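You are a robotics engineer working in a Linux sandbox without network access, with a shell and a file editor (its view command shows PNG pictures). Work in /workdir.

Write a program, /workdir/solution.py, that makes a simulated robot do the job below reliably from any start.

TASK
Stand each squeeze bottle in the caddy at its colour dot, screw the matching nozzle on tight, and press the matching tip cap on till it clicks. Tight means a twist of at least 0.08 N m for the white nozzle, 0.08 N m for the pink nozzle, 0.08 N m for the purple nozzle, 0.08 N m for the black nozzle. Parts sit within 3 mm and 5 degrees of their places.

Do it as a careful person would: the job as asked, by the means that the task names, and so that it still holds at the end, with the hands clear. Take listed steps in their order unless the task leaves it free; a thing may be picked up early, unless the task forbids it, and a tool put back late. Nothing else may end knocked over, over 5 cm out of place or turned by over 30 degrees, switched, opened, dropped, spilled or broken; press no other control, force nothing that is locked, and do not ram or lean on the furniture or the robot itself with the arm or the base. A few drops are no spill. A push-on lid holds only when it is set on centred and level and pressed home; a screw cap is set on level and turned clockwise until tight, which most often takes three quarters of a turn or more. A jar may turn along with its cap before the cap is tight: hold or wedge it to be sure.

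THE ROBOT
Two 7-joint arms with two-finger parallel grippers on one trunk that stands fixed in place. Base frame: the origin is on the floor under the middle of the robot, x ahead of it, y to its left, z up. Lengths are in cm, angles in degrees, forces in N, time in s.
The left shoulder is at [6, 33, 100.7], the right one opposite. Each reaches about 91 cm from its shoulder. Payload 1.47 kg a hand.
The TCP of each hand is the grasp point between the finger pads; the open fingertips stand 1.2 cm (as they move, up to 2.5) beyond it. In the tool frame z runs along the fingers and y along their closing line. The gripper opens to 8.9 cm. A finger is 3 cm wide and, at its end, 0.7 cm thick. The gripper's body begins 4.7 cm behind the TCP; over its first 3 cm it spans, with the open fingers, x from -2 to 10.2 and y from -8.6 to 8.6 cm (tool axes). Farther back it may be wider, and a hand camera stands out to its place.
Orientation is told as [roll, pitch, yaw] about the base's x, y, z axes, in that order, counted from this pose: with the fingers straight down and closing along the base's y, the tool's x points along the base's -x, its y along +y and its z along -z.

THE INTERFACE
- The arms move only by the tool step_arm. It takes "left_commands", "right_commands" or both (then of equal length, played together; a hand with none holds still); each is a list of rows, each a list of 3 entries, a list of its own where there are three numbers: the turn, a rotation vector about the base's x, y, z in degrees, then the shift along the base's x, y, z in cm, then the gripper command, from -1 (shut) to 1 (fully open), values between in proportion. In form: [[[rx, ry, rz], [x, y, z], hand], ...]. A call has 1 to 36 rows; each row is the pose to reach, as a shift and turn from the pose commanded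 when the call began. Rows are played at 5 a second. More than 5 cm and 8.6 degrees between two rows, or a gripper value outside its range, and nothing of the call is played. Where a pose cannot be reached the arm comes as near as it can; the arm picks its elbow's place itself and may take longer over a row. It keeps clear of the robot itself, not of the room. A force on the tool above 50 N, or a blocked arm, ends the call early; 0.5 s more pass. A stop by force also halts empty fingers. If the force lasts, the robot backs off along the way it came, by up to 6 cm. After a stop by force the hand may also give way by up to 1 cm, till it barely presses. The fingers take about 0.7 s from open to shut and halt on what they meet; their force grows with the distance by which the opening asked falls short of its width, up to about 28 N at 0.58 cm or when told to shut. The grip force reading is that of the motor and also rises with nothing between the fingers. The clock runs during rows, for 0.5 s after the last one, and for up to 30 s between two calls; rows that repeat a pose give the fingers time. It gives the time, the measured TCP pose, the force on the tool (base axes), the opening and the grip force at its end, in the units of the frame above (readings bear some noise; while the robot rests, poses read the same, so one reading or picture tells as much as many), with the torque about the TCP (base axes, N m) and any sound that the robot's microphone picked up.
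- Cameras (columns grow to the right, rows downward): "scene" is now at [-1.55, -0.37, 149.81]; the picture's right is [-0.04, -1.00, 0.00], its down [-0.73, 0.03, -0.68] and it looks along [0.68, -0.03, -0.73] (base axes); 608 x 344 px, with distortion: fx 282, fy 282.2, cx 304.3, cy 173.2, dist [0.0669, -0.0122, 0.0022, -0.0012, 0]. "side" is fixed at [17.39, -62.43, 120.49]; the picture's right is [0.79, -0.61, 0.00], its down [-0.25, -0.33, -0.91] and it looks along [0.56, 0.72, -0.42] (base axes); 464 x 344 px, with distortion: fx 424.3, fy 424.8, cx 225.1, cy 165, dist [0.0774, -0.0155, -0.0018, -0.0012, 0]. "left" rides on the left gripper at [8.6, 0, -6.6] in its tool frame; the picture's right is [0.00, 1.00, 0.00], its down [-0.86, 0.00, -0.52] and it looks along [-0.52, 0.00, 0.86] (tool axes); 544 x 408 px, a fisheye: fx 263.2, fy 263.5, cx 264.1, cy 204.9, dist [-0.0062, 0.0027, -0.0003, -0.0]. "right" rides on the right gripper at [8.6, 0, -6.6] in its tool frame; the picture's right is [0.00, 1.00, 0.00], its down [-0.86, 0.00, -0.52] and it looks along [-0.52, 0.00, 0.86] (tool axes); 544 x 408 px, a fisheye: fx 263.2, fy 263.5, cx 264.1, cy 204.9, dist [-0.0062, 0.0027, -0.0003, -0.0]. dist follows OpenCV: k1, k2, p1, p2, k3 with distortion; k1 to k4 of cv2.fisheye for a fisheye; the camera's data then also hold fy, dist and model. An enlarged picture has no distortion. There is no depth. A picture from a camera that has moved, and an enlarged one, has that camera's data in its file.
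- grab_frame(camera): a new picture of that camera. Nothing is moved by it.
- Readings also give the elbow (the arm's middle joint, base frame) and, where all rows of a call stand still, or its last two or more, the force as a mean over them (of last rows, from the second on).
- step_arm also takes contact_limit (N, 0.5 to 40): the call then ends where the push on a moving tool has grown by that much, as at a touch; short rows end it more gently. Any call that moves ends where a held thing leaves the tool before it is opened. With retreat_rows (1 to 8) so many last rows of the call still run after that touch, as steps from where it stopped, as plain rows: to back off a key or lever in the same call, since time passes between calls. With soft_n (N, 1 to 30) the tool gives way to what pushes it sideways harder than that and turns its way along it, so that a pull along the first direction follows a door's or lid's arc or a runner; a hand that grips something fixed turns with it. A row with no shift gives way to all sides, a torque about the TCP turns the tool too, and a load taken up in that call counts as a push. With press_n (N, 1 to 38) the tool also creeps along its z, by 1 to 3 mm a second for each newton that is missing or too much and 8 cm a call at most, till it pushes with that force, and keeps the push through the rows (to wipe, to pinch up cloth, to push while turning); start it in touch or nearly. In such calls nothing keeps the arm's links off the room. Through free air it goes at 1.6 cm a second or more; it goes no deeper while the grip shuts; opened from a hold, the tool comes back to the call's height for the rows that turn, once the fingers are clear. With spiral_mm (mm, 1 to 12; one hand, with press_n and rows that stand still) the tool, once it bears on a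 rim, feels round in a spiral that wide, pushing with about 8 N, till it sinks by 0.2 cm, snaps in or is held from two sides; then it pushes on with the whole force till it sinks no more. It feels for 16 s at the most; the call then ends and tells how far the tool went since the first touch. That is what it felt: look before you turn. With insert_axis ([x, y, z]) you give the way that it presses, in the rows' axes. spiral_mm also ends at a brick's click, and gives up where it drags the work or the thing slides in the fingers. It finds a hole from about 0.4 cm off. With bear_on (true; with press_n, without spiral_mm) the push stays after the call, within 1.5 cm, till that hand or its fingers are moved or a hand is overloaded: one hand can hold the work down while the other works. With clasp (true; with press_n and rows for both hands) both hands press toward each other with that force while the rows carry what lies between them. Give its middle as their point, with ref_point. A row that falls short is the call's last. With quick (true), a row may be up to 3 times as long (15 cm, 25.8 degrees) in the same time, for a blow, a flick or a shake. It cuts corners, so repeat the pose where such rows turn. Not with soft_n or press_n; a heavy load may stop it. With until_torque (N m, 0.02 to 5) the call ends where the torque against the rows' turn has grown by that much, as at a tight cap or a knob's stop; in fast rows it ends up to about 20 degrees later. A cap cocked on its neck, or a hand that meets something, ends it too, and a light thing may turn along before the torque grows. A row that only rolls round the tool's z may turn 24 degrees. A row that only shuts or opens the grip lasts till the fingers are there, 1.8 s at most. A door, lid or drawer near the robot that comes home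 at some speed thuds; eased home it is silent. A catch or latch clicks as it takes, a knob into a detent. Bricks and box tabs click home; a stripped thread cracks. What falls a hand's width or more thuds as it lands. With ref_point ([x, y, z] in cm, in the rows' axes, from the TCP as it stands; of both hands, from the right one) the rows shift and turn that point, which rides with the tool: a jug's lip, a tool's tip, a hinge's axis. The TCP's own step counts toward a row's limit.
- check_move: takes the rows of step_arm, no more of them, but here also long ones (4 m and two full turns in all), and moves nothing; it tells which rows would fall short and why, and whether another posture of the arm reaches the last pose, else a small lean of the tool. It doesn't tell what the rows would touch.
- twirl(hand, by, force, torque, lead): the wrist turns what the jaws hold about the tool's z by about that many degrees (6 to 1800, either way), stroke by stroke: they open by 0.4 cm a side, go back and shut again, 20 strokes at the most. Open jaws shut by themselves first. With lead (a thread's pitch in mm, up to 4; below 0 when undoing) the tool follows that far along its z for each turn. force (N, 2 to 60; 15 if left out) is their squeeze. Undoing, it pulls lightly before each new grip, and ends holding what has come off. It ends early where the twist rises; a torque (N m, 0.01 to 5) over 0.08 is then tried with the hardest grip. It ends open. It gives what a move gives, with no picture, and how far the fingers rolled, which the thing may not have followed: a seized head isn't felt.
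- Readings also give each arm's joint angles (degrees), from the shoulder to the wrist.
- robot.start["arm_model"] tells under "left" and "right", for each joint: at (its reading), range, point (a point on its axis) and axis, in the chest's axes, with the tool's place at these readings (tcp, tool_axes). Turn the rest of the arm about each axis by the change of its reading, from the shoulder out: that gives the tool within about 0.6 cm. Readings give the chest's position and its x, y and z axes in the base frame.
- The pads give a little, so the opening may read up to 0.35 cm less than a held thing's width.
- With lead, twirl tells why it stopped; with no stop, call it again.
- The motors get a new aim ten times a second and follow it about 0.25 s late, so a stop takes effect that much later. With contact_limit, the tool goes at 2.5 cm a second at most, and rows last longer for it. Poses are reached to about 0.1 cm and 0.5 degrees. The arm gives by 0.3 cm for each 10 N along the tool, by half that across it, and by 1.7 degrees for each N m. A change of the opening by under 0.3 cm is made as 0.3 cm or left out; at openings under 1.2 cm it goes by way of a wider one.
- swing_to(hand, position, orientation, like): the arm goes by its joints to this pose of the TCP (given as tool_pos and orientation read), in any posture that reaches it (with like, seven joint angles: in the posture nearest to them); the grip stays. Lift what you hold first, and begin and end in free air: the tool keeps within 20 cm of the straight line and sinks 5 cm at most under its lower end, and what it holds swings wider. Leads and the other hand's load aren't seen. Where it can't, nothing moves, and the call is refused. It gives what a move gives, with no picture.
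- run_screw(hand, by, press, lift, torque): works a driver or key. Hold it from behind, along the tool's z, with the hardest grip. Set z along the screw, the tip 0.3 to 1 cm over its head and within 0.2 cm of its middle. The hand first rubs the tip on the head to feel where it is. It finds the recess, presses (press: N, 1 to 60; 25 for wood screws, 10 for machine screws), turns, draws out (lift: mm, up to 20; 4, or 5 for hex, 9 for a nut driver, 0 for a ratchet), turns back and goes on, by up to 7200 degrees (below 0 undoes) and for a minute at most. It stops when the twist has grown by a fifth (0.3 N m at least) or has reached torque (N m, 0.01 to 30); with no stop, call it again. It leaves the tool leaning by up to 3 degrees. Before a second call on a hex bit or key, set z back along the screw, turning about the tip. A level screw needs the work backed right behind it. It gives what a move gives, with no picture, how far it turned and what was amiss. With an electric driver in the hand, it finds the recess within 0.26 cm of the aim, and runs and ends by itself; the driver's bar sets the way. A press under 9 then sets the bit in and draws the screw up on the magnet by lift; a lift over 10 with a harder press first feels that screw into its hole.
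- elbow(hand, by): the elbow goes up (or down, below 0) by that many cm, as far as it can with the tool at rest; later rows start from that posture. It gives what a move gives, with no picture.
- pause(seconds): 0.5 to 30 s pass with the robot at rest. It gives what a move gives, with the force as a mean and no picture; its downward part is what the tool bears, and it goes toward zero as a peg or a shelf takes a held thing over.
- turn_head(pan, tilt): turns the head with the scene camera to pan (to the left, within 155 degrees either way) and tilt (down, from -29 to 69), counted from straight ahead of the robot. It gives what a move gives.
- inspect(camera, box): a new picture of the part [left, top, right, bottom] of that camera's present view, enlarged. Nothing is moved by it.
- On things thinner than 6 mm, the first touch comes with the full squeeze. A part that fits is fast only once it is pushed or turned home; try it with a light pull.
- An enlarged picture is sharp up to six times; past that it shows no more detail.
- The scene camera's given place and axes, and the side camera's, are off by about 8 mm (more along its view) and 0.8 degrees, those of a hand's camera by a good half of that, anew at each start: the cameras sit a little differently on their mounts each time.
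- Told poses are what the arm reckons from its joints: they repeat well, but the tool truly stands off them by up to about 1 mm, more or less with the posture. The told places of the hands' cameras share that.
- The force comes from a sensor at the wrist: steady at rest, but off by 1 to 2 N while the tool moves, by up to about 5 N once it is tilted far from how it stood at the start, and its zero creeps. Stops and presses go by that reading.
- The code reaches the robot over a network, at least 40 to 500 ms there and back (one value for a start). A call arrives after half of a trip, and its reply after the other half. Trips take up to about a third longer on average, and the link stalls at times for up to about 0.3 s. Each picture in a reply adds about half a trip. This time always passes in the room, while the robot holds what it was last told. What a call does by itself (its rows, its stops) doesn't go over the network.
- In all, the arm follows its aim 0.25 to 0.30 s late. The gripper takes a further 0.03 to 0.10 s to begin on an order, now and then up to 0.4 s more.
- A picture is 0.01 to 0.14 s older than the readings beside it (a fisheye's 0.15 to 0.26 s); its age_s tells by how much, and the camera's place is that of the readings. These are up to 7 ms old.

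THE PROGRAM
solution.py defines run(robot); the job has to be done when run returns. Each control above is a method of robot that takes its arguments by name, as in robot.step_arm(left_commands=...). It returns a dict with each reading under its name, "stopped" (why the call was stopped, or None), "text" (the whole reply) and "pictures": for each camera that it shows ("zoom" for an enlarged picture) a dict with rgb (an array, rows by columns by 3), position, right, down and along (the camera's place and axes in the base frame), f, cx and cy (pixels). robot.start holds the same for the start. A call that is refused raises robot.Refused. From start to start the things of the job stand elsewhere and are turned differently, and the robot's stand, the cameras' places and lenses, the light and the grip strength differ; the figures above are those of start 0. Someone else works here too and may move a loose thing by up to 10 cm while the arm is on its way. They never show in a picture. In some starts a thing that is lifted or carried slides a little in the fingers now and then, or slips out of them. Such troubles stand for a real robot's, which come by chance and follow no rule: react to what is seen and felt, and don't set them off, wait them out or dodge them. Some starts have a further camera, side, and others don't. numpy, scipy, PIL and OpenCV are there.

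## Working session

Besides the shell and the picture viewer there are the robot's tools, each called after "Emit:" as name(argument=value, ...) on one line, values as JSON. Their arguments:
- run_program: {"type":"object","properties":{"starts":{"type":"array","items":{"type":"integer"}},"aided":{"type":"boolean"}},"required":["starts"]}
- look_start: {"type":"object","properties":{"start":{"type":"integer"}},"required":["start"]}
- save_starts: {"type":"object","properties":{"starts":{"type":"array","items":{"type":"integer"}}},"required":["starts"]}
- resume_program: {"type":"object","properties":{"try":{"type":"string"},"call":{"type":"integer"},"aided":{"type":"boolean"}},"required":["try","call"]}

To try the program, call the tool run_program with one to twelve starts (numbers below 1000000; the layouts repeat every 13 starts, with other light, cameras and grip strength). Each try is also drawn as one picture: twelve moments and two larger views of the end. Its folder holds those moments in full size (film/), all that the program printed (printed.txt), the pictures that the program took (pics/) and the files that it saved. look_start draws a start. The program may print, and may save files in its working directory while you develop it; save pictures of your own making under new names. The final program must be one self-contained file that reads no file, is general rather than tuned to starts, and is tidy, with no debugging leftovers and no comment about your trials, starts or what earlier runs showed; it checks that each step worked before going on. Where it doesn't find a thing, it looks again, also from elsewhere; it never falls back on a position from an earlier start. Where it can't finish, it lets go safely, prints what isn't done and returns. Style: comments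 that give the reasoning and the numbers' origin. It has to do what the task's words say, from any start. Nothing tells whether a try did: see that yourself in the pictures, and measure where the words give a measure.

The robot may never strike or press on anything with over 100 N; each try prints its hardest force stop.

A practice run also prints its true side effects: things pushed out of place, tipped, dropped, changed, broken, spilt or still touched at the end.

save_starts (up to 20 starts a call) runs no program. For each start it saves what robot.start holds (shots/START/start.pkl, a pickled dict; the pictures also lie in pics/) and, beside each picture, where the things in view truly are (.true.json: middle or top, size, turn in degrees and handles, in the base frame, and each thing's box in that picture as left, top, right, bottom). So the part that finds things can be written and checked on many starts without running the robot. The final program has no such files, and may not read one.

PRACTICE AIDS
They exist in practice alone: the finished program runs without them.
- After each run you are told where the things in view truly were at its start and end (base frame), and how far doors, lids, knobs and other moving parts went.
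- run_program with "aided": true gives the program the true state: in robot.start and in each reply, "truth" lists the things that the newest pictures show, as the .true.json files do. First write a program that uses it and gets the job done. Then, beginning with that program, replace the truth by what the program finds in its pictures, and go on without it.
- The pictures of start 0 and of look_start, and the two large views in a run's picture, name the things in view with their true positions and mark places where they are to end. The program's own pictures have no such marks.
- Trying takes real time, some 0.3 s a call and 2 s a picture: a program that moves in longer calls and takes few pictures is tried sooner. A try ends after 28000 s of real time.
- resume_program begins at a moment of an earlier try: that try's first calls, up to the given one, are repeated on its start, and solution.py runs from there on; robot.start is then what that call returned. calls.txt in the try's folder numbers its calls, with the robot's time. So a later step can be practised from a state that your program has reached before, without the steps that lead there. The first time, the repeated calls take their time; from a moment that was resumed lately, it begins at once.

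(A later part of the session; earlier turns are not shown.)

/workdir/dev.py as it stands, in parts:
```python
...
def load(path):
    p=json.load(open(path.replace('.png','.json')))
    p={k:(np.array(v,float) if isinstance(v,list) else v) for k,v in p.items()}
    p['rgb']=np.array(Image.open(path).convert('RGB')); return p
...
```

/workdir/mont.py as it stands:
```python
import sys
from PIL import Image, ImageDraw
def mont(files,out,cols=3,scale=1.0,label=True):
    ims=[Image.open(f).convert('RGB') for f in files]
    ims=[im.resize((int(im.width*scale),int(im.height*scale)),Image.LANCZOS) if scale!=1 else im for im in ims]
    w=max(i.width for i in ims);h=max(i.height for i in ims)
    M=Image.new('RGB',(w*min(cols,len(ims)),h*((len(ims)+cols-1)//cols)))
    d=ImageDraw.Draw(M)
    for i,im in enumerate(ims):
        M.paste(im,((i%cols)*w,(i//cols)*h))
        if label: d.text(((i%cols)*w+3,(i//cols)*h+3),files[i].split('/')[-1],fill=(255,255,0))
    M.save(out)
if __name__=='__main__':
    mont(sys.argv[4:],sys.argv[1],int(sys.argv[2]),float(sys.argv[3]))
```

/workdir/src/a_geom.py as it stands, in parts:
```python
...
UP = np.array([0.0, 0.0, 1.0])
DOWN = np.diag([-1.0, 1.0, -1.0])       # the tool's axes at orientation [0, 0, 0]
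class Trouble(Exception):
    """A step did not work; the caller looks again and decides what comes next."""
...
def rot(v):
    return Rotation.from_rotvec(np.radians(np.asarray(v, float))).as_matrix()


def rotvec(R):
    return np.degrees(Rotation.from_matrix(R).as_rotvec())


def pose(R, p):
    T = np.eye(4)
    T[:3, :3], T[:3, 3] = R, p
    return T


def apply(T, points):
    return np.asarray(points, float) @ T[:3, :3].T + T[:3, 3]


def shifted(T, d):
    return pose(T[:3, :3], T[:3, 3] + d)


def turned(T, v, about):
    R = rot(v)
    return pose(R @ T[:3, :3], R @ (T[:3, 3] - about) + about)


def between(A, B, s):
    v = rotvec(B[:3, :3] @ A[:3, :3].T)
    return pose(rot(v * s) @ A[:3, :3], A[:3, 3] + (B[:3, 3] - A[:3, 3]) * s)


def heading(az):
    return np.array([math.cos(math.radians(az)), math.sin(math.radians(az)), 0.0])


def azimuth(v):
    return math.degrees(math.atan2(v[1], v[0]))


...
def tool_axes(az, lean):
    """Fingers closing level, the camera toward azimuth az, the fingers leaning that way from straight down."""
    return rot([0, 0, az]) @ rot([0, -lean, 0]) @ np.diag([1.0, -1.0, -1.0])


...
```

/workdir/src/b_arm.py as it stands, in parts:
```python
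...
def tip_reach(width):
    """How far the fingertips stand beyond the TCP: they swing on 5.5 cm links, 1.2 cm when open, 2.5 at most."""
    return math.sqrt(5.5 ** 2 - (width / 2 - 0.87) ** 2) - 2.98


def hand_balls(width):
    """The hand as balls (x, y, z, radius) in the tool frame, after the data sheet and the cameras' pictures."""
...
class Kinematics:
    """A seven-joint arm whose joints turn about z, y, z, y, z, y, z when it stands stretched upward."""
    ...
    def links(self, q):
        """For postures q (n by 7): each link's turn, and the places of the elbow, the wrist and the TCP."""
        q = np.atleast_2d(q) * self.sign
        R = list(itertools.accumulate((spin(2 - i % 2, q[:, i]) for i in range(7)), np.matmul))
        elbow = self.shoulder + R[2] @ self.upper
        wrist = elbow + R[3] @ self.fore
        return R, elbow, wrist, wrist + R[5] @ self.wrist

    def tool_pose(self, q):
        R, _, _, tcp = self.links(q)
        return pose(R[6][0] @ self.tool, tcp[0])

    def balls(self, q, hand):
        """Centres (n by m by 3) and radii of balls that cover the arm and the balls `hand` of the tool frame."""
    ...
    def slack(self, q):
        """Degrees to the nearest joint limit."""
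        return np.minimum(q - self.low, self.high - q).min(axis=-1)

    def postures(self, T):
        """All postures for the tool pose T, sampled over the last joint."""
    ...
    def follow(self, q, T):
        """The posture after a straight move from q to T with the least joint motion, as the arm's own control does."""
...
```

```bash
cd /workdir; cat > src/x_dev.py <<'E'
import pickle, time
np.set_printoptions(precision=2,suppress=True,linewidth=170)
START0=pickle.load(open('/workdir/shots/0/start.pkl','rb'))
class World:
    def __init__(self,front=47,left=22,card=88):
        self.blocks={'table':(front+50,left-100,0,50,100,0,74),'counter':(front+46,left+52,0,50,50,0,91.3)}
        self.card=card
    def clearance(self,c,r,skip=()):
        best=(self.card-c[...,0])*0.966+(c[...,2]-74)*0.259-r
        for name,(x,y,yaw,hx,hy,rho,top) in self.blocks.items():
            if name in skip: continue
            u=heading(yaw); dx,dy=c[...,0]-x,c[...,1]-y
            a=np.abs(dx*u[0]+dy*u[1])-hx+rho; b=np.abs(dy*u[0]-dx*u[1])-hy+rho
            d=np.hypot(np.maximum(a,0),np.maximum(b,0))+np.minimum(np.maximum(a,b),0)-rho; dz=c[...,2]-top
            best=np.minimum(best,np.hypot(np.maximum(d,0),np.maximum(dz,0))+np.minimum(np.maximum(d,dz),0)-r)
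        return best.min(axis=-1)
class Arm:
    def __init__(self, robot, hand, world):
        self.robot, self.hand, self.world = robot, hand, world
        self.kin = Kinematics(START0, hand)
        self.read(robot.start)
        self.grip = self.width/8.9*2-1 if robot.start[hand+'_gripper_force']<3 else -1
    def read(self, r):
        h=self.hand
        self.r=r
        self.T = pose(Rotation.from_euler('xyz', r[h+'_orientation'], degrees=True).as_matrix() @ DOWN, r[h+'_tool_pos'])
        self.q = np.array(r[h+'_joint angles']); self.width=r[h+'_grip_width']
        self.force=np.array(r.get(h+'_mean force', r[h+'_contact_force'])); self.torque=np.array(r[h+'_wrist_torque'])
        return r
    def show(self, tag='',*names):
        r=self.r;h=self.hand; z=self.T[:3,2]
        print(f"[{r['t']:.0f}] {tag} {h[0]} p{self.T[:3,3]} az{azimuth(self.T[:3,0]+z):.1f} ln{math.degrees(math.acos(-z[2])):.1f} w{self.width} gf{r[h+'_gripper_force']} F{self.force} M{self.torque} q{self.q.round(0).astype(int)}", [l[:150] for l in r['text'].split('\n') if not l.startswith(('left_','right_','chest','head','t:','right joints','left joints','stops so'))] or '')
        for n in names:
            t=truth(r,n)
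            if t: print('      ',n,t['centre'],t['yaw'],t['tilt'],t['foot_top_z'],{k:v for k,v in t.items() if k not in ('name','centre','yaw','tilt','foot_top_z','size')} or '')
    def rows(self, Ts, grips, **kw):
        rows=[[rotvec(T[:3,:3]@self.T[:3,:3].T).tolist(), (T[:3,3]-self.T[:3,3]).tolist(), float(g)] for T,g in zip(Ts,grips)]
        self.grip=grips[-1]
        return self.read(self.robot.step_arm(**{self.hand+'_commands':rows}, **kw))
    def line(self, T, width=None, step=2.0, turn=7.0, hold=0, **kw):
        g=self.grip if width is None else min(1,width/8.9*2-1)
        d=T[:3,3]-self.T[:3,3]; v=rotvec(T[:3,:3]@self.T[:3,:3].T)
        n=min(36-hold,max(1,math.ceil(max(np.linalg.norm(d)/step,np.linalg.norm(v)/turn))))
        Ts=[between(self.T,T,i/n) for i in range(1,n+1)]+[T]*hold
        return self.rows(Ts,[g]*len(Ts),**kw)
    def by(self,d,**kw): return self.line(shifted(self.T,np.array(d,float)),**kw)
    def arc(self,deg,c,step=6,dz=0,**kw):
        n=max(1,math.ceil(abs(deg)/step))
        return self.rows([shifted(turned(self.T,[0,0,deg*i/n],c),UP*dz*i/n) for i in range(1,n+1)],[self.grip]*n,**kw)
    def jaws(self,width,n=1):
        return self.rows([self.T]*n,[min(1,width/8.9*2-1)]*n)
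    def clear(self,Q,skip=()):
        return self.world.clearance(*self.kin.balls(Q,hand_balls(self.width)),skip)
    def choose(self,Ts):
        Q=self.kin.postures(Ts[0]); Q=Q[self.clear(Q)>1]
        _,e,_,_=self.kin.links(Q)
        cost=0.3*np.abs(Q-self.q).max(1)+np.abs(Q[:,2])*0.7+3*np.maximum(0,25-self.kin.slack(Q))
        for q in Q[np.argsort(cost)][:30]:
            p=q
            for T in Ts[1:]:
                p=self.kin.follow(p,T)
                if p is None: break
            else: return q
        raise Trouble('no posture')
    def free(self,a,b,margin):
        n=int(np.abs(b-a).max()/3)+2
        return self.clear(np.linspace(a,b,n)).min()>margin
    def travel(self,T,then=()):
        goal=self.choose([T,*then]); margin=min(4,self.clear(np.array([self.q,goal])).min()-0.3)
        way=[self.q,goal]
        if not self.free(self.q,goal,margin):
            rng=np.random.default_rng(0); best=None
            for i in range(300):
                up=np.array([0,-1,0,0,0,0,0])*rng.uniform(0,30)
                w=[self.q]+[np.clip(self.q+(goal-self.q)*s+up+rng.normal(0,3+i/15,7),self.kin.low+8,self.kin.high-8) for s in (0.15,0.85)]+[goal]
                if all(self.free(a,b,margin) for a,b in zip(w,w[1:])): best=w;break
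            if best is None: raise Trouble('no way')
            way=best
        for a,b in zip(way,way[1:]):
            for n in range(1,9):
                ok=True
                for i in range(n):
                    p=self.kin.links(np.linspace(a+(b-a)*i/n,a+(b-a)*(i+1)/n,12))[3]
                    if p[:,2].min()<min(p[0,2],p[-1,2])-3 or np.linalg.norm(p-np.linspace(p[0],p[-1],12),axis=1).max()>12: ok=False
                if ok: break
            for i in range(1,n+1):
                q=a+(b-a)*i/n; P=self.kin.tool_pose(q)
                o=Rotation.from_matrix(P[:3,:3]@DOWN.T).as_euler('xyz',degrees=True)
                self.read(self.robot.swing_to(hand=self.hand,position=P[:3,3].tolist(),orientation=o.tolist(),like=q.tolist()))
                if np.abs(self.q-q).max()>4 or self.r['stopped']: print('  planned',q); self.show('  hop off')
        self.show(f'travel({len(way)})')
    def zoom(self,box):
        return self.robot.inspect(camera=self.hand,box=[int(b) for b in box])['pictures']['zoom']
    def frame(self):
        return self.robot.grab_frame(camera=self.hand)['pictures'][self.hand]
def dproject(pic,X):
    X=np.asarray(X,float)-pic['position']
    x,y,z=X@pic['right'],X@pic['down'],X@pic['along']
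    if pic.get('model')=='fisheye':
        r=np.hypot(x,y)+1e-9; th=np.arctan2(r,z); k=pic['dist']
        s=th*(1+k[0]*th**2+k[1]*th**4+k[2]*th**6+k[3]*th**8)/r
        return np.stack([pic['cx']+pic['f']*x*s,pic['cy']+pic['fy']*y*s],-1)
    return np.stack([pic['cx']+pic['f']*x/z,pic['cy']+pic.get('fy',pic['f'])*y/z],-1)
def zoom_at(arm,X,half):
    p=dict(START0['pictures'][arm.hand]); R=arm.T[:3,:3]
    p.update(position=arm.T[:3,3]+R@[8.6,0,-6.6],right=R[:,1],down=R@[-.857,0,-.516],along=R@[-.516,0,.857])
    u,v=dproject(p,X); u=np.clip(u,half,544-half); v=np.clip(v,half,408-half)
    return arm.zoom([u-half,v-half,u+half,v+half])
def other_zoom(robot,cam,X,half):
    p=START0['pictures'][cam]; u,v=dproject(p,X); H,W=p['rgb'].shape[:2]
    u=np.clip(u,half,W-half); v=np.clip(v,half*.75,H-half*.75)
    return robot.inspect(camera=cam,box=[int(u-half),int(v-half*.75),int(u+half),int(v+half*.75)])
def truth(r,name):
    for t in r.get('truth') or []:
        if t['name']==name: return t
def pinch(point,az,lean,w):
    R=tool_axes(az,lean); return pose(R,np.array(point)-R@[-1.5,0,tip_reach(w)])
def pocket(i,c=(80,0),yaw=-82):
    return np.r_[c,0]+heading(yaw)*(-9+6*i)+heading(yaw+90)*0.75
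E
cat > e2.py <<'E'
def run(robot):
    W=World(); W.blocks['bottles']=(70,0,0,20,40,0,82)
    L,R=Arm(robot,'left',W),Arm(robot,'right',W)
    L.travel(pose(tool_axes(30,20),[35,45,112]))
    for name,xy,az,i in (('pink',(70.6,-2.0),-13,1),('white',(70.5,-9.7),8,0)):
        name+=' squeeze bottle'
        R.jaws(5.5)
        G=pinch(np.r_[xy,74+3.8]+heading(az)*0.3,az,48,3.7)
        R.travel(shifted(G,UP*8),[G])
        R.line(G); R.jaws(0); R.show('grip',name)
        held=np.linalg.inv(R.T)@pose(rot([0,0,az]),np.r_[xy,74])
        R.by([0,0,9]); R.frame(); R.show('lifted',name)
        P=pose(rot([0,0,8]),pocket(i)+UP*77.8)@np.linalg.inv(held)
        R.travel(shifted(P,UP*6),[P]); R.line(P,hold=1); R.line(P); R.show('over',name); R.frame(); other_zoom(robot,'side',pocket(i)+UP*80,45)
        R.by([0,0,-4],step=0.3,contact_limit=4); R.show('down',name,'bottle caddy')
        R.jaws(4.5); R.by([0,0,7]); R.frame(); R.show('left',name,'bottle caddy'); other_zoom(robot,'side',pocket(i)+UP*80,45)
    # nozzle
    name='pink nozzle'; az=99; c=np.array([60,-11.7,75.3]); base=c-heading(az)*1.75
    R.jaws(4.2)
    G=pinch(base+heading(az)*0.25+UP*(-1.3+0.15),az,0,2.6)
    R.travel(shifted(G,UP*11),[G]); R.line(G); R.jaws(0); R.show('grip',name)
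    held=np.linalg.inv(R.T)@pose(rot([0,0,az])@rot([0,90,0]),base)
    R.by([0,0,11]); R.frame(); zoom_at(R,apply(R.T,[0,0,1.3]),60); R.show('lifted',name)
    P=pose(rot([0,0,20]),pocket(1)+UP*83)@np.linalg.inv(held)
    R.travel(shifted(P,UP*5),[P]); R.line(P,hold=1); R.line(P); R.frame(); R.show('over',name,'pink squeeze bottle'); zoom_at(R,apply(R.T,[-1,0,1.3]),70); other_zoom(robot,'side',pocket(1)+UP*82,39)
E
cat src/a_geom.py src/b_arm.py src/x_dev.py e2.py > solution.py
```

```text
(no output)
```

Emit:
run_program(starts=[0], aided=true)

```text
start 0: the program crashed; ended at 59 s after 44 calls; force stops 0; side effects: ps pink nozzle is still touched; picture: runs/005_start0/film.png
truly, at the start (base frame, cm): bottle caddy middle [80.0, 0.0, 75.6], turned -82.0 degrees; white squeeze bottle middle [70.5, -9.7, 77.8], turned -172.0 degrees; pink squeeze bottle middle [70.6, -2.0, 77.8], turned -103.0 degrees; purple squeeze bottle middle [61.8, -23.6, 77.8], turned -7.0 degrees; black squeeze bottle middle [53.5, 14.8, 77.8], turned 90.0 degrees; white nozzle middle [71.0, -15.1, 75.7], turned 179.0 degrees; white tip cap middle [59.2, -6.5, 74.7], turned 108.0 degrees; pink nozzle middle [60.0, -11.7, 75.3], turned -81.0 degrees; pink tip cap middle [62.4, 1.7, 74.7], turned 167.0 degrees; purple nozzle middle [71.2, 17.2, 75.3], turned 170.0 degrees; purple tip cap middle [49.0, -23.2, 74.7], turned -96.0 degrees; black nozzle middle [62.6, 10.5, 75.3], turned 48.0 degrees; black tip cap middle [50.4, -8.1, 74.7], turned -90.0 degrees; green dosing cup middle [54.2, -29.8, 76.0], turned 180.0 degrees; green dosing cup middle [54.2, -36.4, 76.0], turned 180.0 degrees; green dosing cup middle [54.2, -43.0, 76.0], turned 180.0 degrees
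truly, at the end (base frame, cm): bottle caddy middle [80.0, 0.0, 75.6], turned -82.0 degrees; white squeeze bottle middle [79.5, 9.1, 78.6], turned -172.0 degrees; pink squeeze bottle middle [80.3, 3.1, 78.6], turned -83.0 degrees; purple squeeze bottle middle [61.8, -23.6, 77.8], turned -7.0 degrees; black squeeze bottle middle [53.5, 14.8, 77.8], turned 90.0 degrees; white nozzle middle [71.0, -15.1, 75.7], turned 179.0 degrees; white tip cap middle [59.2, -6.5, 74.7], turned 108.0 degrees; pink nozzle middle [66.5, -17.6, 103.6], turned 150.0 degrees; pink tip cap middle [62.4, 1.7, 74.7], turned 167.0 degrees; purple nozzle middle [71.2, 17.2, 75.3], turned 170.0 degrees; purple tip cap middle [49.0, -23.2, 74.7], turned -96.0 degrees; black nozzle middle [62.6, 10.5, 75.3], turned 48.0 degrees; black tip cap middle [50.4, -8.1, 74.7], turned -90.0 degrees; green dosing cup middle [54.2, -29.8, 76.0], turned 180.0 degrees; label card middle [62.0, 43.0, 91.1], turned -90.0 degrees; green dosing cup middle [54.2, -36.4, 76.0], turned 180.0 degrees
0.1  0.3 -0.3] M[-0.06  0.09 -0.04] q[ 31  59   1  56 -45  26  58] 
[38] over r p[78.95  8.95 84.29] az8.2 ln47.8 w3.68 gf28.0 F[-0.3  0.5  0. ] M[-0.09  0.09 -0.08] q[ 32  65  -2  55 -46  21  62] 
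       white squeeze bottle [79.5, 9.0, 81.6] -172.0 0 [77.8, 85.4] 
[42] down r p[78.93  9.01 81.32] az8.3 ln47.9 w3.68 gf27.8 F[0.  0.1 0.8] M[-0.09  0.07 -0.04] q[ 33  69  -4  53 -46  20  64] ["stopped in row 14 (right hand): the force on the tool changed by as much as was asked; the commanded pose now lies on the row's line, as far along as "]
       white squeeze bottle [79.5, 9.1, 78.6] -172.0 0 [74.8, 82.4] 
       bottle caddy [80.0, 0.0, 75.6] -82.0 0 [74.0, 77.2] 
[45] left r p[78.92  8.97 88.25] az8.2 ln47.9 w4.51 gf0.1 F[-0.4  0.4  0.8] M[-0.08  0.07 -0.07] q[ 32  61  -1  56 -44  24  58] 
       white squeeze bottle [79.5, 9.1, 78.6] -172.0 0 [74.8, 82.4] 
       bottle caddy [80.0, 0.0, 75.6] -82.0 0 [74.0, 77.2] 
[52] travel(4) r p[ 59.96 -11.7   87.68] az98.8 ln0.2 w4.24 gf0.0 F[-0.1 -0.2  0.2] M[0.02 0.01 0.02] q[ 22  26   0  98   0  56 -77] 
[56] grip r p[ 60.02 -11.67  76.66] az99.2 ln0.2 w2.56 gf27.7 F[ 0.08 -0.01  0.14] M[-0.02  0.02  0.01] q[ 21  36   1 101  -1  43 -77] 
       pink nozzle [60.0, -11.6, 75.3] -100.0 90 [74.0, 76.6] 
[58] lifted r p[ 60.01 -11.7   87.56] az99.2 ln0.2 w2.56 gf27.7 F[ 0.1  0.1 -0.3] M[-0.02  0.01  0.  ] q[ 20  26   2  97  -1  57 -77] 
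       pink nozzle [60.0, -11.7, 86.2] -3.0 90 [84.9, 87.5] 
Traceback (most recent call last):
  File "solution.py", line 342, in run
    R.travel(shifted(P,UP*5),[P]); R.line(P,hold=1); R.line(P); R.frame(); R.show('over',name,'pink squeeze bottle'); zoom_at(R,apply(R.T,[-1,0,1.3]),70); other_zoom(robot,'side',pocket(1)+UP*82,39)
    ~~~~~~~~^^^^^^^^^^^^^^^^^^^^^
  File "solution.py", line 287, in travel
    self.read(self.robot.swing_to(hand=self.hand,position=P[:3,3].tolist(),orientation=o.tolist(),like=q.tolist()))
              ~~~~~~~~~~~~~~~~~~~^^^^^^^^^^^^^^^^^^^^^^^^^^^^^^^^^^^^^^^^^^^^^^^^^^^^^^^^^^^^^^^^^^^^^^^^^^^^^^^^^
Refused: it found no way there; nothing moved
```

```bash
cd /workdir; cut -c1-230 runs/005_start0/printed.txt | head -24; tail -5 runs/005_start0/calls.txt;  python3 mont.py v/a.png 4 0.8 $(ls runs/005_start0/pics/*.png | grep -v /000_ | head -12)
```

```text
[4] travel(2) l p[ 35.01  44.99 112.01] az30.2 ln20.1 w8.88 gf0.2 F[0.4 0.1 0.2] M[0.01 0.07 0.  ] q[-21 -48   1 137  -3  71  10] 
[10] travel(2) r p[70.1  -1.88 88.52] az-12.8 ln47.8 w5.47 gf0.1 F[-0.1  0.5  0.8] M[-0.05  0.09 -0.06] q[ 33  36  -3  92 -68  33  98] 
[14] grip r p[70.1  -1.88 80.57] az-13.4 ln48.3 w3.71 gf27.6 F[0.01 0.55 0.99] M[-0.04  0.1  -0.06] q[ 36  45  -7  90 -75  29 110] 
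       pink squeeze bottle [70.5, -2.0, 77.8] -104.0 0 [74.0, 81.6] 
[16] lifted r p[70.12 -1.93 89.57] az-13.4 ln48.2 w3.71 gf27.4 F[ 0.1  0.4 -0.3] M[-0.04  0.09 -0.06] q[ 34  35  -3  92 -67  33  98] 
       pink squeeze bottle [70.5, -2.1, 86.8] -104.0 0 [83.0, 90.6] 
[17] travel(2) r p[79.81  3.03 90.4 ] az7.8 ln48.3 w3.71 gf27.9 F[-0.3  0.5  0.2] M[-0.09  0.11 -0.07] q[ 24  53   4  67 -52  20  60] 
[20] over r p[79.82  3.03 84.42] az7.8 ln48.3 w3.71 gf27.6 F[-0.3  0.4  0. ] M[-0.08  0.11 -0.06] q[ 26  59  -1  65 -54  16  66] 
       pink squeeze bottle [80.3, 3.0, 81.6] -83.0 0 [77.8, 85.4] 
[24] down r p[79.86  3.06 81.41] az7.8 ln48.3 w3.71 gf27.8 F[-0.1  0.3  1. ] M[-0.09  0.08 -0.06] q[ 28  63  -4  63 -55  14  69] ["stopped in row 14 (right hand): the force on the tool changed by as much as was asked; the commande
       pink squeeze bottle [80.3, 3.1, 78.6] -83.0 0 [74.8, 82.4] 
       bottle caddy [80.0, 0.0, 75.6] -82.0 0 [74.0, 77.2] 
[26] left r p[79.84  3.   88.32] az7.8 ln48.3 w4.51 gf0.1 F[-0.2  0.4  1. ] M[-0.07  0.11 -0.06] q[ 26  55   1  66 -51  18  62] 
       pink squeeze bottle [80.3, 3.1, 78.6] -83.0 0 [74.8, 82.4] 
       bottle caddy [80.0, 0.0, 75.6] -82.0 0 [74.0, 77.2] 
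[30] travel(2) r p[70.04 -9.8  88.6 ] az8.1 ln48.0 w5.52 gf0.1 F[-0.2  0.6  0.8] M[-0.08  0.08 -0.07] q[ 12  30   5 103 -95   8  99] 
[32] grip r p[69.93 -9.73 80.49] az8.1 ln47.9 w3.68 gf27.8 F[-0.28  0.58  1.06] M[-0.08  0.1  -0.07] q[   9   40    9   98 -120   11  122] 
       white squeeze bottle [70.5, -9.7, 77.8] -173.0 0 [74.0, 81.6] 
[34] lifted r p[69.91 -9.74 89.39] az8.0 ln47.9 w3.68 gf27.7 F[-0.2  0.5  0.4] M[-0.1   0.16 -0.08] q[ 11  29   6 104 -93   8  96] 
       white squeeze bottle [70.5, -9.7, 86.7] -173.0 0 [82.9, 90.5] 
[36] travel(2) r p[78.91  8.92 90.22] az7.7 ln48.0 w3.68 gf27.8 F[ 0.1  0.3 -0.3] M[-0.06  0.09 -0.04] q[ 31  59   1  56 -45  26  58] 
[38] over r p[78.95  8.95 84.29] az8.2 ln47.8 w3.68 gf28.0 F[-0.3  0.5  0. ] M[-0.09  0.09 -0.08] q[ 32  65  -2  55 -46  21  62] 
       white squeeze bottle [79.5, 9.0, 81.6] -172.0 0 [77.8, 85.4] 
[42] down r p[78.93  9.01 81.32] az8.3 ln47.9 w3.68 gf27.8 F[0.  0.1 0.8] M[-0.09  0.07 -0.04] q[ 33  69  -4  53 -46  20  64] ["stopped in row 14 (right hand): the force on the tool changed by as much as was asked; the commanded p
39 55.6 s step_arm
40 57.5 s step_arm
41 57.6 s grab_frame
42 57.8 s inspect
43 59.2 s swing_to
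```

View /workdir/v/a.png

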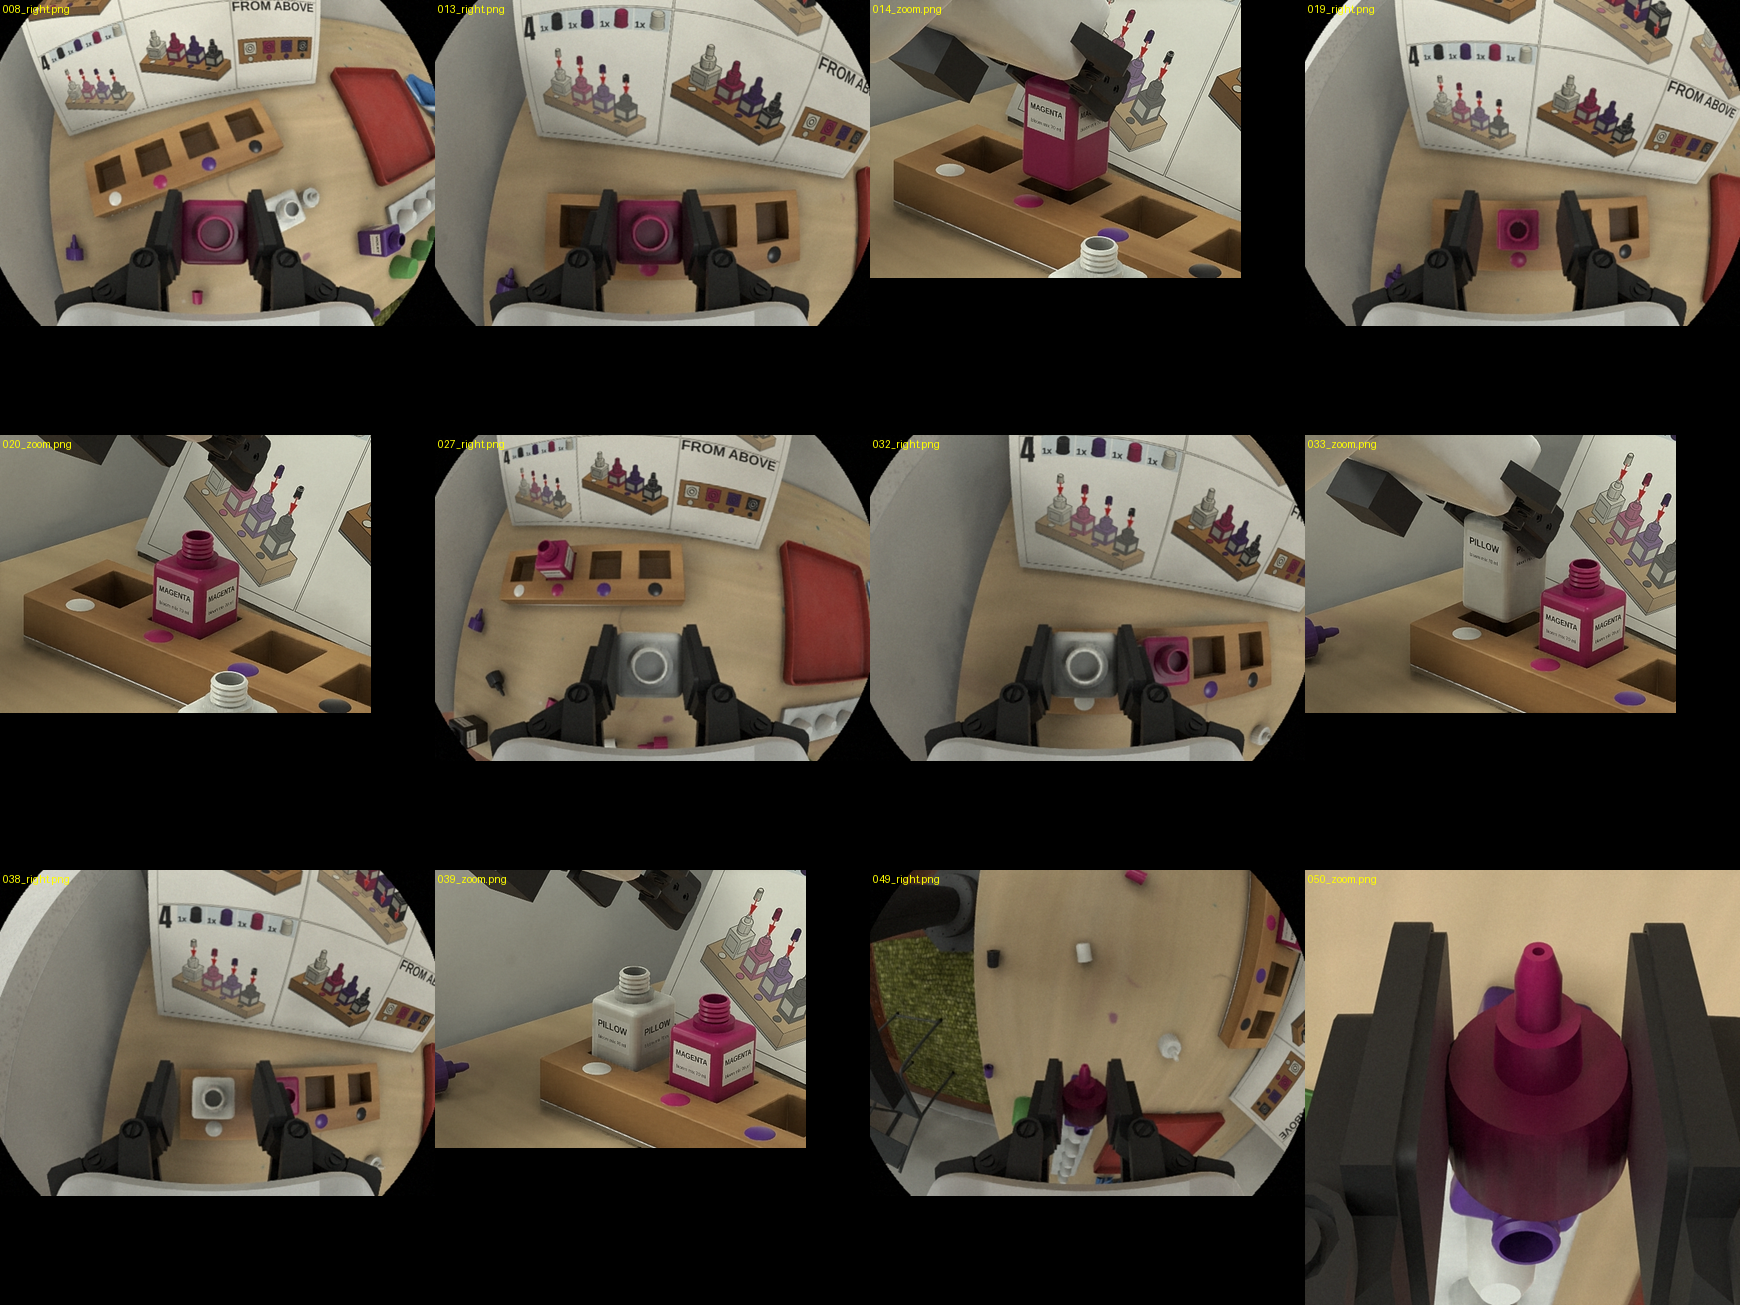

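```bash
cd /workdir; cat > e3.py <<'E'
def run(robot):
    W=World(); W.blocks['bottles']=(70,0,0,20,40,0,82)
    R=Arm(robot,'right',W); R.show('start')
    name='pink nozzle'
    held=pose(np.array([[0,0,1],[0,-1,0],[1,0,0.]]),[-1.75,0,1.36])
    P=pose(rot([0,0,20]),pocket(1)+UP*83)@np.linalg.inv(held)
    print(P)
    T=shifted(P,UP*5)
    goal=R.choose([T,P]); print(goal)
    for s in np.linspace(0,1,9):
        q=R.q+(goal-R.q)*s; F=R.kin.tool_pose(q); print(q,F[:3,3],F[:3,2],Rotation.from_matrix(F[:3,:3]@DOWN.T).as_euler('xyz',degrees=True))
    for s,q0 in ((s,R.q.copy()) for s in np.linspace(0,1,9)[1:]):
        q=q00+(goal-q00)*s if 'q00' in locals() else q0+(goal-q0)*s
        q00=locals().get('q00',q0)
        F=R.kin.tool_pose(q); o=Rotation.from_matrix(F[:3,:3]@DOWN.T).as_euler('xyz',degrees=True)
        try:
            R.read(robot.swing_to(hand='right',position=F[:3,3].tolist(),orientation=o.tolist(),like=q.tolist())); print(q); R.show()
        except robot.Refused as e: print(q,e)
    robot.grab_frame(camera='side');robot.grab_frame(camera='scene')
E
cat src/a_geom.py src/b_arm.py src/x_dev.py e3.py > solution.py
```

```text
(no output)
```

Emit:
resume_program(try="005_start0", call=40, aided=true)

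```text
start 0: the program ran to its end; ended at 68 s after 10 calls; force stops 0; side effects: ps pink nozzle is still touched; picture: runs/006_start0/film.png
truly, at the start (base frame, cm): bottle caddy middle [80.0, 0.0, 75.6], turned -82.0 degrees; white squeeze bottle middle [70.5, -9.7, 77.8], turned -172.0 degrees; pink squeeze bottle middle [70.6, -2.0, 77.8], turned -103.0 degrees; purple squeeze bottle middle [61.8, -23.6, 77.8], turned -7.0 degrees; black squeeze bottle middle [53.5, 14.8, 77.8], turned 90.0 degrees; white nozzle middle [71.0, -15.1, 75.7], turned 179.0 degrees; white tip cap middle [59.2, -6.5, 74.7], turned 108.0 degrees; pink nozzle middle [60.0, -11.7, 75.3], turned -81.0 degrees; pink tip cap middle [62.4, 1.7, 74.7], turned 167.0 degrees; purple nozzle middle [71.2, 17.2, 75.3], turned 170.0 degrees; purple tip cap middle [49.0, -23.2, 74.7], turned -96.0 degrees; black nozzle middle [62.6, 10.5, 75.3], turned 48.0 degrees; black tip cap middle [50.4, -8.1, 74.7], turned -90.0 degrees; green dosing cup middle [54.2, -29.8, 76.0], turned 180.0 degrees; green dosing cup middle [54.2, -36.4, 76.0], turned 180.0 degrees; green dosing cup middle [54.2, -43.0, 76.0], turned 180.0 degrees
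truly, at the end (base frame, cm): bottle caddy middle [80.0, 0.0, 75.6], turned -82.0 degrees; white squeeze bottle middle [79.5, 9.1, 78.6], turned -172.0 degrees; pink squeeze bottle middle [80.3, 3.1, 78.6], turned -83.0 degrees; purple squeeze bottle middle [61.8, -23.6, 77.8], turned -7.0 degrees; black squeeze bottle middle [53.5, 14.8, 77.8], turned 90.0 degrees; white nozzle middle [71.0, -15.1, 75.7], turned 179.0 degrees; white tip cap middle [59.2, -6.5, 74.7], turned 108.0 degrees; pink nozzle middle [80.3, 3.1, 89.9], turned -160.0 degrees; pink tip cap middle [62.4, 1.7, 74.7], turned 167.0 degrees; purple nozzle middle [71.2, 17.2, 75.3], turned 170.0 degrees; purple tip cap middle [49.0, -23.2, 74.7], turned -96.0 degrees; black nozzle middle [62.6, 10.5, 75.3], turned 48.0 degrees; black tip cap middle [50.4, -8.1, 74.7], turned -90.0 degrees; leaflet middle [98.2, -3.4, 87.3], turned -90.0 degrees; label card middle [62.0, 43.0, 91.1], turned -90.0 degrees; date stamp middle [80.0, 38.0, 94.8], turned -90.0 degrees
 29.51  35.1   -9.37  92.65 -40.87  51.47 -97.5 ] [ 68.7  -19.66  86.41] [ 0.34 -0.5  -0.8 ] [-15.05 -34.43 -29.78]
[  34.11   39.56  -14.81   90.32  -60.81   48.91 -107.75] [ 73.09 -20.38  88.  ] [ 0.55 -0.6  -0.58] [-42.2  -38.16   8.49]
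[  38.71   44.01  -20.25   88.    -80.75   46.34 -118.  ] [ 76.84 -18.57  90.02] [ 0.75 -0.57 -0.35] [-67.41 -25.43  42.56]
[  43.32   48.46  -25.68   85.67 -100.68   43.78 -128.25] [ 79.48 -14.53  91.63] [ 0.9  -0.42 -0.14] [-82.08  -1.96  64.71]
[  47.92   52.91  -31.12   83.35 -120.62   41.21 -138.5 ] [80.68 -9.02 92.23] [ 0.98 -0.18  0.  ] [-90.23  26.57  79.45]
[  52.53   57.36  -36.56   81.02 -140.56   38.65 -148.75] [80.45 -3.   91.55] [0.99 0.09 0.05] [-95.43  57.59  90.69]
<frozen runpy>:88: UserWarning: Gimbal lock detected. Setting third angle to zero since it is not possible to uniquely determine all angles.
[  57.13   61.82  -42.     78.7  -160.49   36.08 -159.  ] [79.05  2.61 89.75] [0.94 0.34 0.  ] [160.  90.   0.]
[ 24.9   30.65  -3.94  94.97 -20.94  54.04 -87.25]
[59]  r p[ 64.17 -16.61  86.06] az123.0 ln19.0 w2.56 gf27.5 F[0.2 0.2 0. ] M[-0.04  0.02 -0.01] q[ 24  30  -3  95 -22  54 -87] 
[ 29.51  35.1   -9.37  92.65 -40.87  51.47 -97.5 ]
[60]  r p[ 68.72 -19.61  86.44] az-166.4 ln37.4 w2.56 gf27.9 F[0.  0.2 0.1] M[-0.04  0.01  0.  ] q[ 28  35  -8  92 -42  52 -97] 
[  34.11   39.56  -14.81   90.32  -60.81   48.91 -107.75]
[61]  r p[ 73.1  -20.39  87.96] az-107.1 ln54.6 w2.56 gf28.2 F[0.1 0.3 0.3] M[-0.03  0.04 -0.02] q[  32   39  -13   90  -63   50 -107] 
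[  38.71   44.01  -20.25   88.    -80.75   46.34 -118.  ]
[63]  r p[ 76.85 -18.55  90.05] az-86.3 ln69.7 w2.56 gf27.6 F[0.1 0.2 0. ] M[-0.04  0.04 -0.04] q[  39   44  -20   88  -81   47 -118] 
[  43.32   48.46  -25.68   85.67 -100.68   43.78 -128.25]
[64]  r p[ 79.49 -14.45  91.6 ] az-70.4 ln82.4 w2.56 gf28.0 F[-0.5  0.2  0.6] M[-0.01  0.09  0.01] q[  43   49  -26   86 -101   44 -128] 
[  47.92   52.91  -31.12   83.35 -120.62   41.21 -138.5 ]
[65]  r p[80.68 -9.03 92.3 ] az-52.5 ln90.2 w2.56 gf28.0 F[-0.6  0.1  0.6] M[-0.04  0.12 -0.01] q[  48   53  -31   83 -120   41 -139] 
[  52.53   57.36  -36.56   81.02 -140.56   38.65 -148.75]
[66]  r p[80.5  -3.04 91.57] az-24.0 ln93.2 w2.56 gf27.9 F[-0.7 -0.2  0.9] M[-0.06  0.17  0.01] q[  53   58  -37   81 -141   39 -148] 
[  57.13   61.82  -42.     78.7  -160.49   36.08 -159.  ]
[68]  r p[79.02  2.67 89.7 ] az20.3 ln90.0 w2.56 gf28.2 F[-1.1 -0.2  1.2] M[-0.11  0.19 -0.05] q[  58   62  -43   79 -161   36 -158]
```

```bash
cd /workdir; cat > e4.py <<'E'
def run(robot):
    W=World(); W.blocks['bottles']=(70,0,0,20,40,0,74)
    R=Arm(robot,'right',W); R.show('start')
    name='pink nozzle'; B='pink squeeze bottle'
    held=pose(np.array([[0,0,1],[0,-1,0],[1,0,0.]]),[-1.75,0,1.36])
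    c=np.array([80.3,3.08,83])
    P=pose(rot([0,0,20]),c)@np.linalg.inv(held)
    R.line(P,hold=1); R.line(P); R.show('over',name,B)
    robot.grab_frame(camera='side'); other_zoom(robot,'side',c-[8,3,0],90); other_zoom(robot,'scene',c-[8,3,0],60)
    R.frame(); zoom_at(R,apply(R.T,[-1,0,1.3]),70); other_zoom(robot,'side',pocket(1)+UP*82,39)
    R.by([0,0,-2.5],step=0.15,contact_limit=3); R.show('down',name,B)
    other_zoom(robot,'side',pocket(1)+UP*82,39)
    for i in range(3):
        R.by([0,0,-0.05],hold=2); R.show('push',name,B)
    for i in range(3):
        R.arc(-12,c); robot.grab_frame(camera='right') if i==9 else 0; R.show('turn',name,B)
    R.jaws(3.4); R.show('open',name,B); other_zoom(robot,'side',pocket(1)+UP*82,39)
    R.by([0,0,5]); R.show('up',name,B); other_zoom(robot,'side',pocket(1)+UP*82,39)
E
cat src/a_geom.py src/b_arm.py src/x_dev.py e4.py > solution.py; tail -3 runs/006_start0/calls.txt
```

```text
48 67.6 s swing_to
49 67.7 s grab_frame
50 67.9 s grab_frame
```

Emit:
resume_program(try="006_start0", call=48, aided=true)

```text
start 0: the program ran to its end; ended at 84 s after 20 calls; force stops 0; side effects: none; picture: runs/007_start0/film.png
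truly, at the start (base frame, cm): bottle caddy middle [80.0, 0.0, 75.6], turned -82.0 degrees; white squeeze bottle middle [70.5, -9.7, 77.8], turned -172.0 degrees; pink squeeze bottle middle [70.6, -2.0, 77.8], turned -103.0 degrees; purple squeeze bottle middle [61.8, -23.6, 77.8], turned -7.0 degrees; black squeeze bottle middle [53.5, 14.8, 77.8], turned 90.0 degrees; white nozzle middle [71.0, -15.1, 75.7], turned 179.0 degrees; white tip cap middle [59.2, -6.5, 74.7], turned 108.0 degrees; pink nozzle middle [60.0, -11.7, 75.3], turned -81.0 degrees; pink tip cap middle [62.4, 1.7, 74.7], turned 167.0 degrees; purple nozzle middle [71.2, 17.2, 75.3], turned 170.0 degrees; purple tip cap middle [49.0, -23.2, 74.7], turned -96.0 degrees; black nozzle middle [62.6, 10.5, 75.3], turned 48.0 degrees; black tip cap middle [50.4, -8.1, 74.7], turned -90.0 degrees; green dosing cup middle [54.2, -29.8, 76.0], turned 180.0 degrees; green dosing cup middle [54.2, -36.4, 76.0], turned 180.0 degrees; green dosing cup middle [54.2, -43.0, 76.0], turned 180.0 degrees
truly, at the end (base frame, cm): bottle caddy middle [80.0, 0.0, 75.6], turned -82.0 degrees; white squeeze bottle middle [79.5, 9.1, 78.6], turned -172.0 degrees; pink squeeze bottle middle [80.4, 3.0, 78.6], turned -82.0 degrees; purple squeeze bottle middle [61.8, -23.6, 77.8], turned -7.0 degrees; black squeeze bottle middle [53.5, 14.8, 77.8], turned 90.0 degrees; white nozzle middle [71.0, -15.1, 75.7], turned 179.0 degrees; white tip cap middle [59.2, -6.5, 74.7], turned 108.0 degrees; pink nozzle middle [80.4, 3.0, 83.7], turned -176.0 degrees; pink tip cap middle [62.4, 1.7, 74.7], turned 167.0 degrees; purple nozzle middle [71.2, 17.2, 75.3], turned 170.0 degrees; purple tip cap middle [49.0, -23.2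, 74.7], turned -96.0 degrees; black nozzle middle [62.6, 10.5, 75.3], turned 48.0 degrees; black tip cap middle [50.4, -8.1, 74.7], turned -90.0 degrees; leaflet middle [98.2, -3.4, 87.3], turned -90.0 degrees; label card middle [62.0, 43.0, 91.1], turned -90.0 degrees; date stamp middle [80.0, 38.0, 94.8], turned -90.0 degrees
5.5] 
       pink squeeze bottle [80.4, 3.1, 78.6] -82.0 0 [74.8, 82.4] 
[75] push r p[79.06  2.59 83.56] az20.1 ln90.0 w2.56 gf27.5 F[-0.98 -0.11  1.52] M[-0.07  0.18 -0.06] q[  60   74  -48   75 -154   38 -153] 
       pink nozzle [80.4, 3.1, 83.7] -160.0 0 [82.0, 85.5] 
       pink squeeze bottle [80.4, 3.1, 78.6] -82.0 0 [74.8, 82.4] 
[77] push r p[79.06  2.59 83.55] az20.1 ln90.0 w2.56 gf28.1 F[-1.45 -0.51  3.27] M[-0.07  0.2  -0.04] q[  60   74  -48   75 -154   38 -153] 
       pink nozzle [80.4, 3.1, 83.7] -160.0 0 [82.0, 85.5] 
       pink squeeze bottle [80.4, 3.1, 78.6] -82.0 0 [74.8, 82.4] 
[78] push r p[79.06  2.59 83.55] az20.1 ln90.0 w2.56 gf28.2 F[-1.4  -0.52  3.61] M[-0.07  0.19 -0.04] q[  60   74  -48   75 -154   38 -153] 
       pink nozzle [80.4, 3.1, 83.7] -160.0 0 [82.0, 85.5] 
       pink squeeze bottle [80.4, 3.1, 78.6] -82.0 0 [74.8, 82.4] 
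[79] turn r p[78.97  2.81 83.53] az8.3 ln90.0 w2.56 gf28.0 F[-1.3 -0.5  3.3] M[-0.06  0.14 -0.07] q[  64   80  -57   69 -124   26 -170] 
       pink nozzle [80.4, 3.1, 83.7] -172.0 0 [82.0, 85.5] 
       pink squeeze bottle [80.4, 3.1, 78.6] -83.0 0 [74.8, 82.4] 
[80] turn r p[78.99  2.84 83.53] az4.0 ln90.3 w2.56 gf27.9 F[-0.7 -1.7  4.5] M[-0.13  0.13 -0.03] q[  69   93  -77   66  -97   13 -176] ['right hand out of reach, approached as far as the arm can: row 2 (row 2: joint 7 at its end (1 is at the shoulder); short by 0.2 cm and 8.0 degrees)']
       pink nozzle [80.4, 3.0, 83.7] -176.0 0 [82.0, 85.5] 
       pink squeeze bottle [80.4, 3.0, 78.6] -82.0 0 [74.8, 82.4] 
[81] turn r p[78.97  2.84 83.55] az4.0 ln90.3 w2.56 gf27.7 F[ 0.6 -1.1  3.7] M[-0.13  0.09 -0.04] q[  70   98  -86   66  -90    8 -174] ['right hand out of reach, approached as far as the arm can: row 1 (row 1: joint 7 at its end (1 is at the shoulder); short by 0.1 cm and 6.0 degrees)']
       pink nozzle [80.4, 3.0, 83.7] -176.0 0 [82.0, 85.5] 
       pink squeeze bottle [80.4, 3.0, 78.6] -82.0 0 [74.8, 82.4] 
[82] open r p[78.92  2.98 83.36] az3.8 ln89.9 w3.36 gf0.2 F[-0.5  -0.27  1.38] M[-0.06  0.16 -0.03] q[  70   98  -85   66  -90    7 -175] 
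       pink nozzle [80.4, 3.0, 83.7] -176.0 0 [82.0, 85.5] 
       pink squeeze bottle [80.4, 3.0, 78.6] -82.0 0 [74.8, 82.4] 
[84] up r p[78.91  3.03 88.46] az3.9 ln89.9 w3.36 gf0.1 F[-0.9  0.   0.7] M[-0.05  0.12 -0.04] q[  71   94  -89   67  -96    3 -170] 
       pink nozzle [80.4, 3.0, 83.7] -176.0 0 [82.0, 85.5] 
       pink squeeze bottle [80.4, 3.0, 78.6] -82.0 0 [74.8, 82.4]
```

```bash
cd /workdir; cut -c1-200 runs/007_start0/printed.txt | head -8; python3 mont.py v/a.png 3 1 $(ls runs/007_start0/pics/*.png | grep -v /000_ | tail -9)
```

```text
[68] start r p[79.02  2.67 89.7 ] az20.3 ln90.0 w2.56 gf28.1 F[-1.1 -0.2  1.2] M[-0.11  0.19 -0.05] q[  58   62  -43   79 -161   36 -158] 
[70] over r p[79.08  2.62 84.81] az20.1 ln90.0 w2.56 gf27.9 F[-1.1 -0.3  1.1] M[-0.1   0.19 -0.03] q[  60   72  -49   76 -155   37 -152] 
       pink nozzle [80.4, 3.1, 85.0] -160.0 0 [83.2, 86.7] 
       pink squeeze bottle [80.3, 3.1, 78.6] -83.0 0 [74.8, 82.4] 
[74] down r p[79.06  2.59 83.56] az20.1 ln90.0 w2.56 gf27.8 F[-0.9 -0.1  2. ] M[-0.07  0.18 -0.06] q[  60   74  -48   75 -154   38 -153] ["stopped in row 11 (right hand): the force on the tool changed
       pink nozzle [80.4, 3.1, 83.7] -160.0 0 [82.0, 85.5] 
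       pink squeeze bottle [80.4, 3.1, 78.6] -82.0 0 [74.8, 82.4] 
[75] push r p[79.06  2.59 83.56] az20.1 ln90.0 w2.56 gf27.5 F[-0.98 -0.11  1.52] M[-0.07  0.18 -0.06] q[  60   74  -48   75 -154   38 -153] 
```

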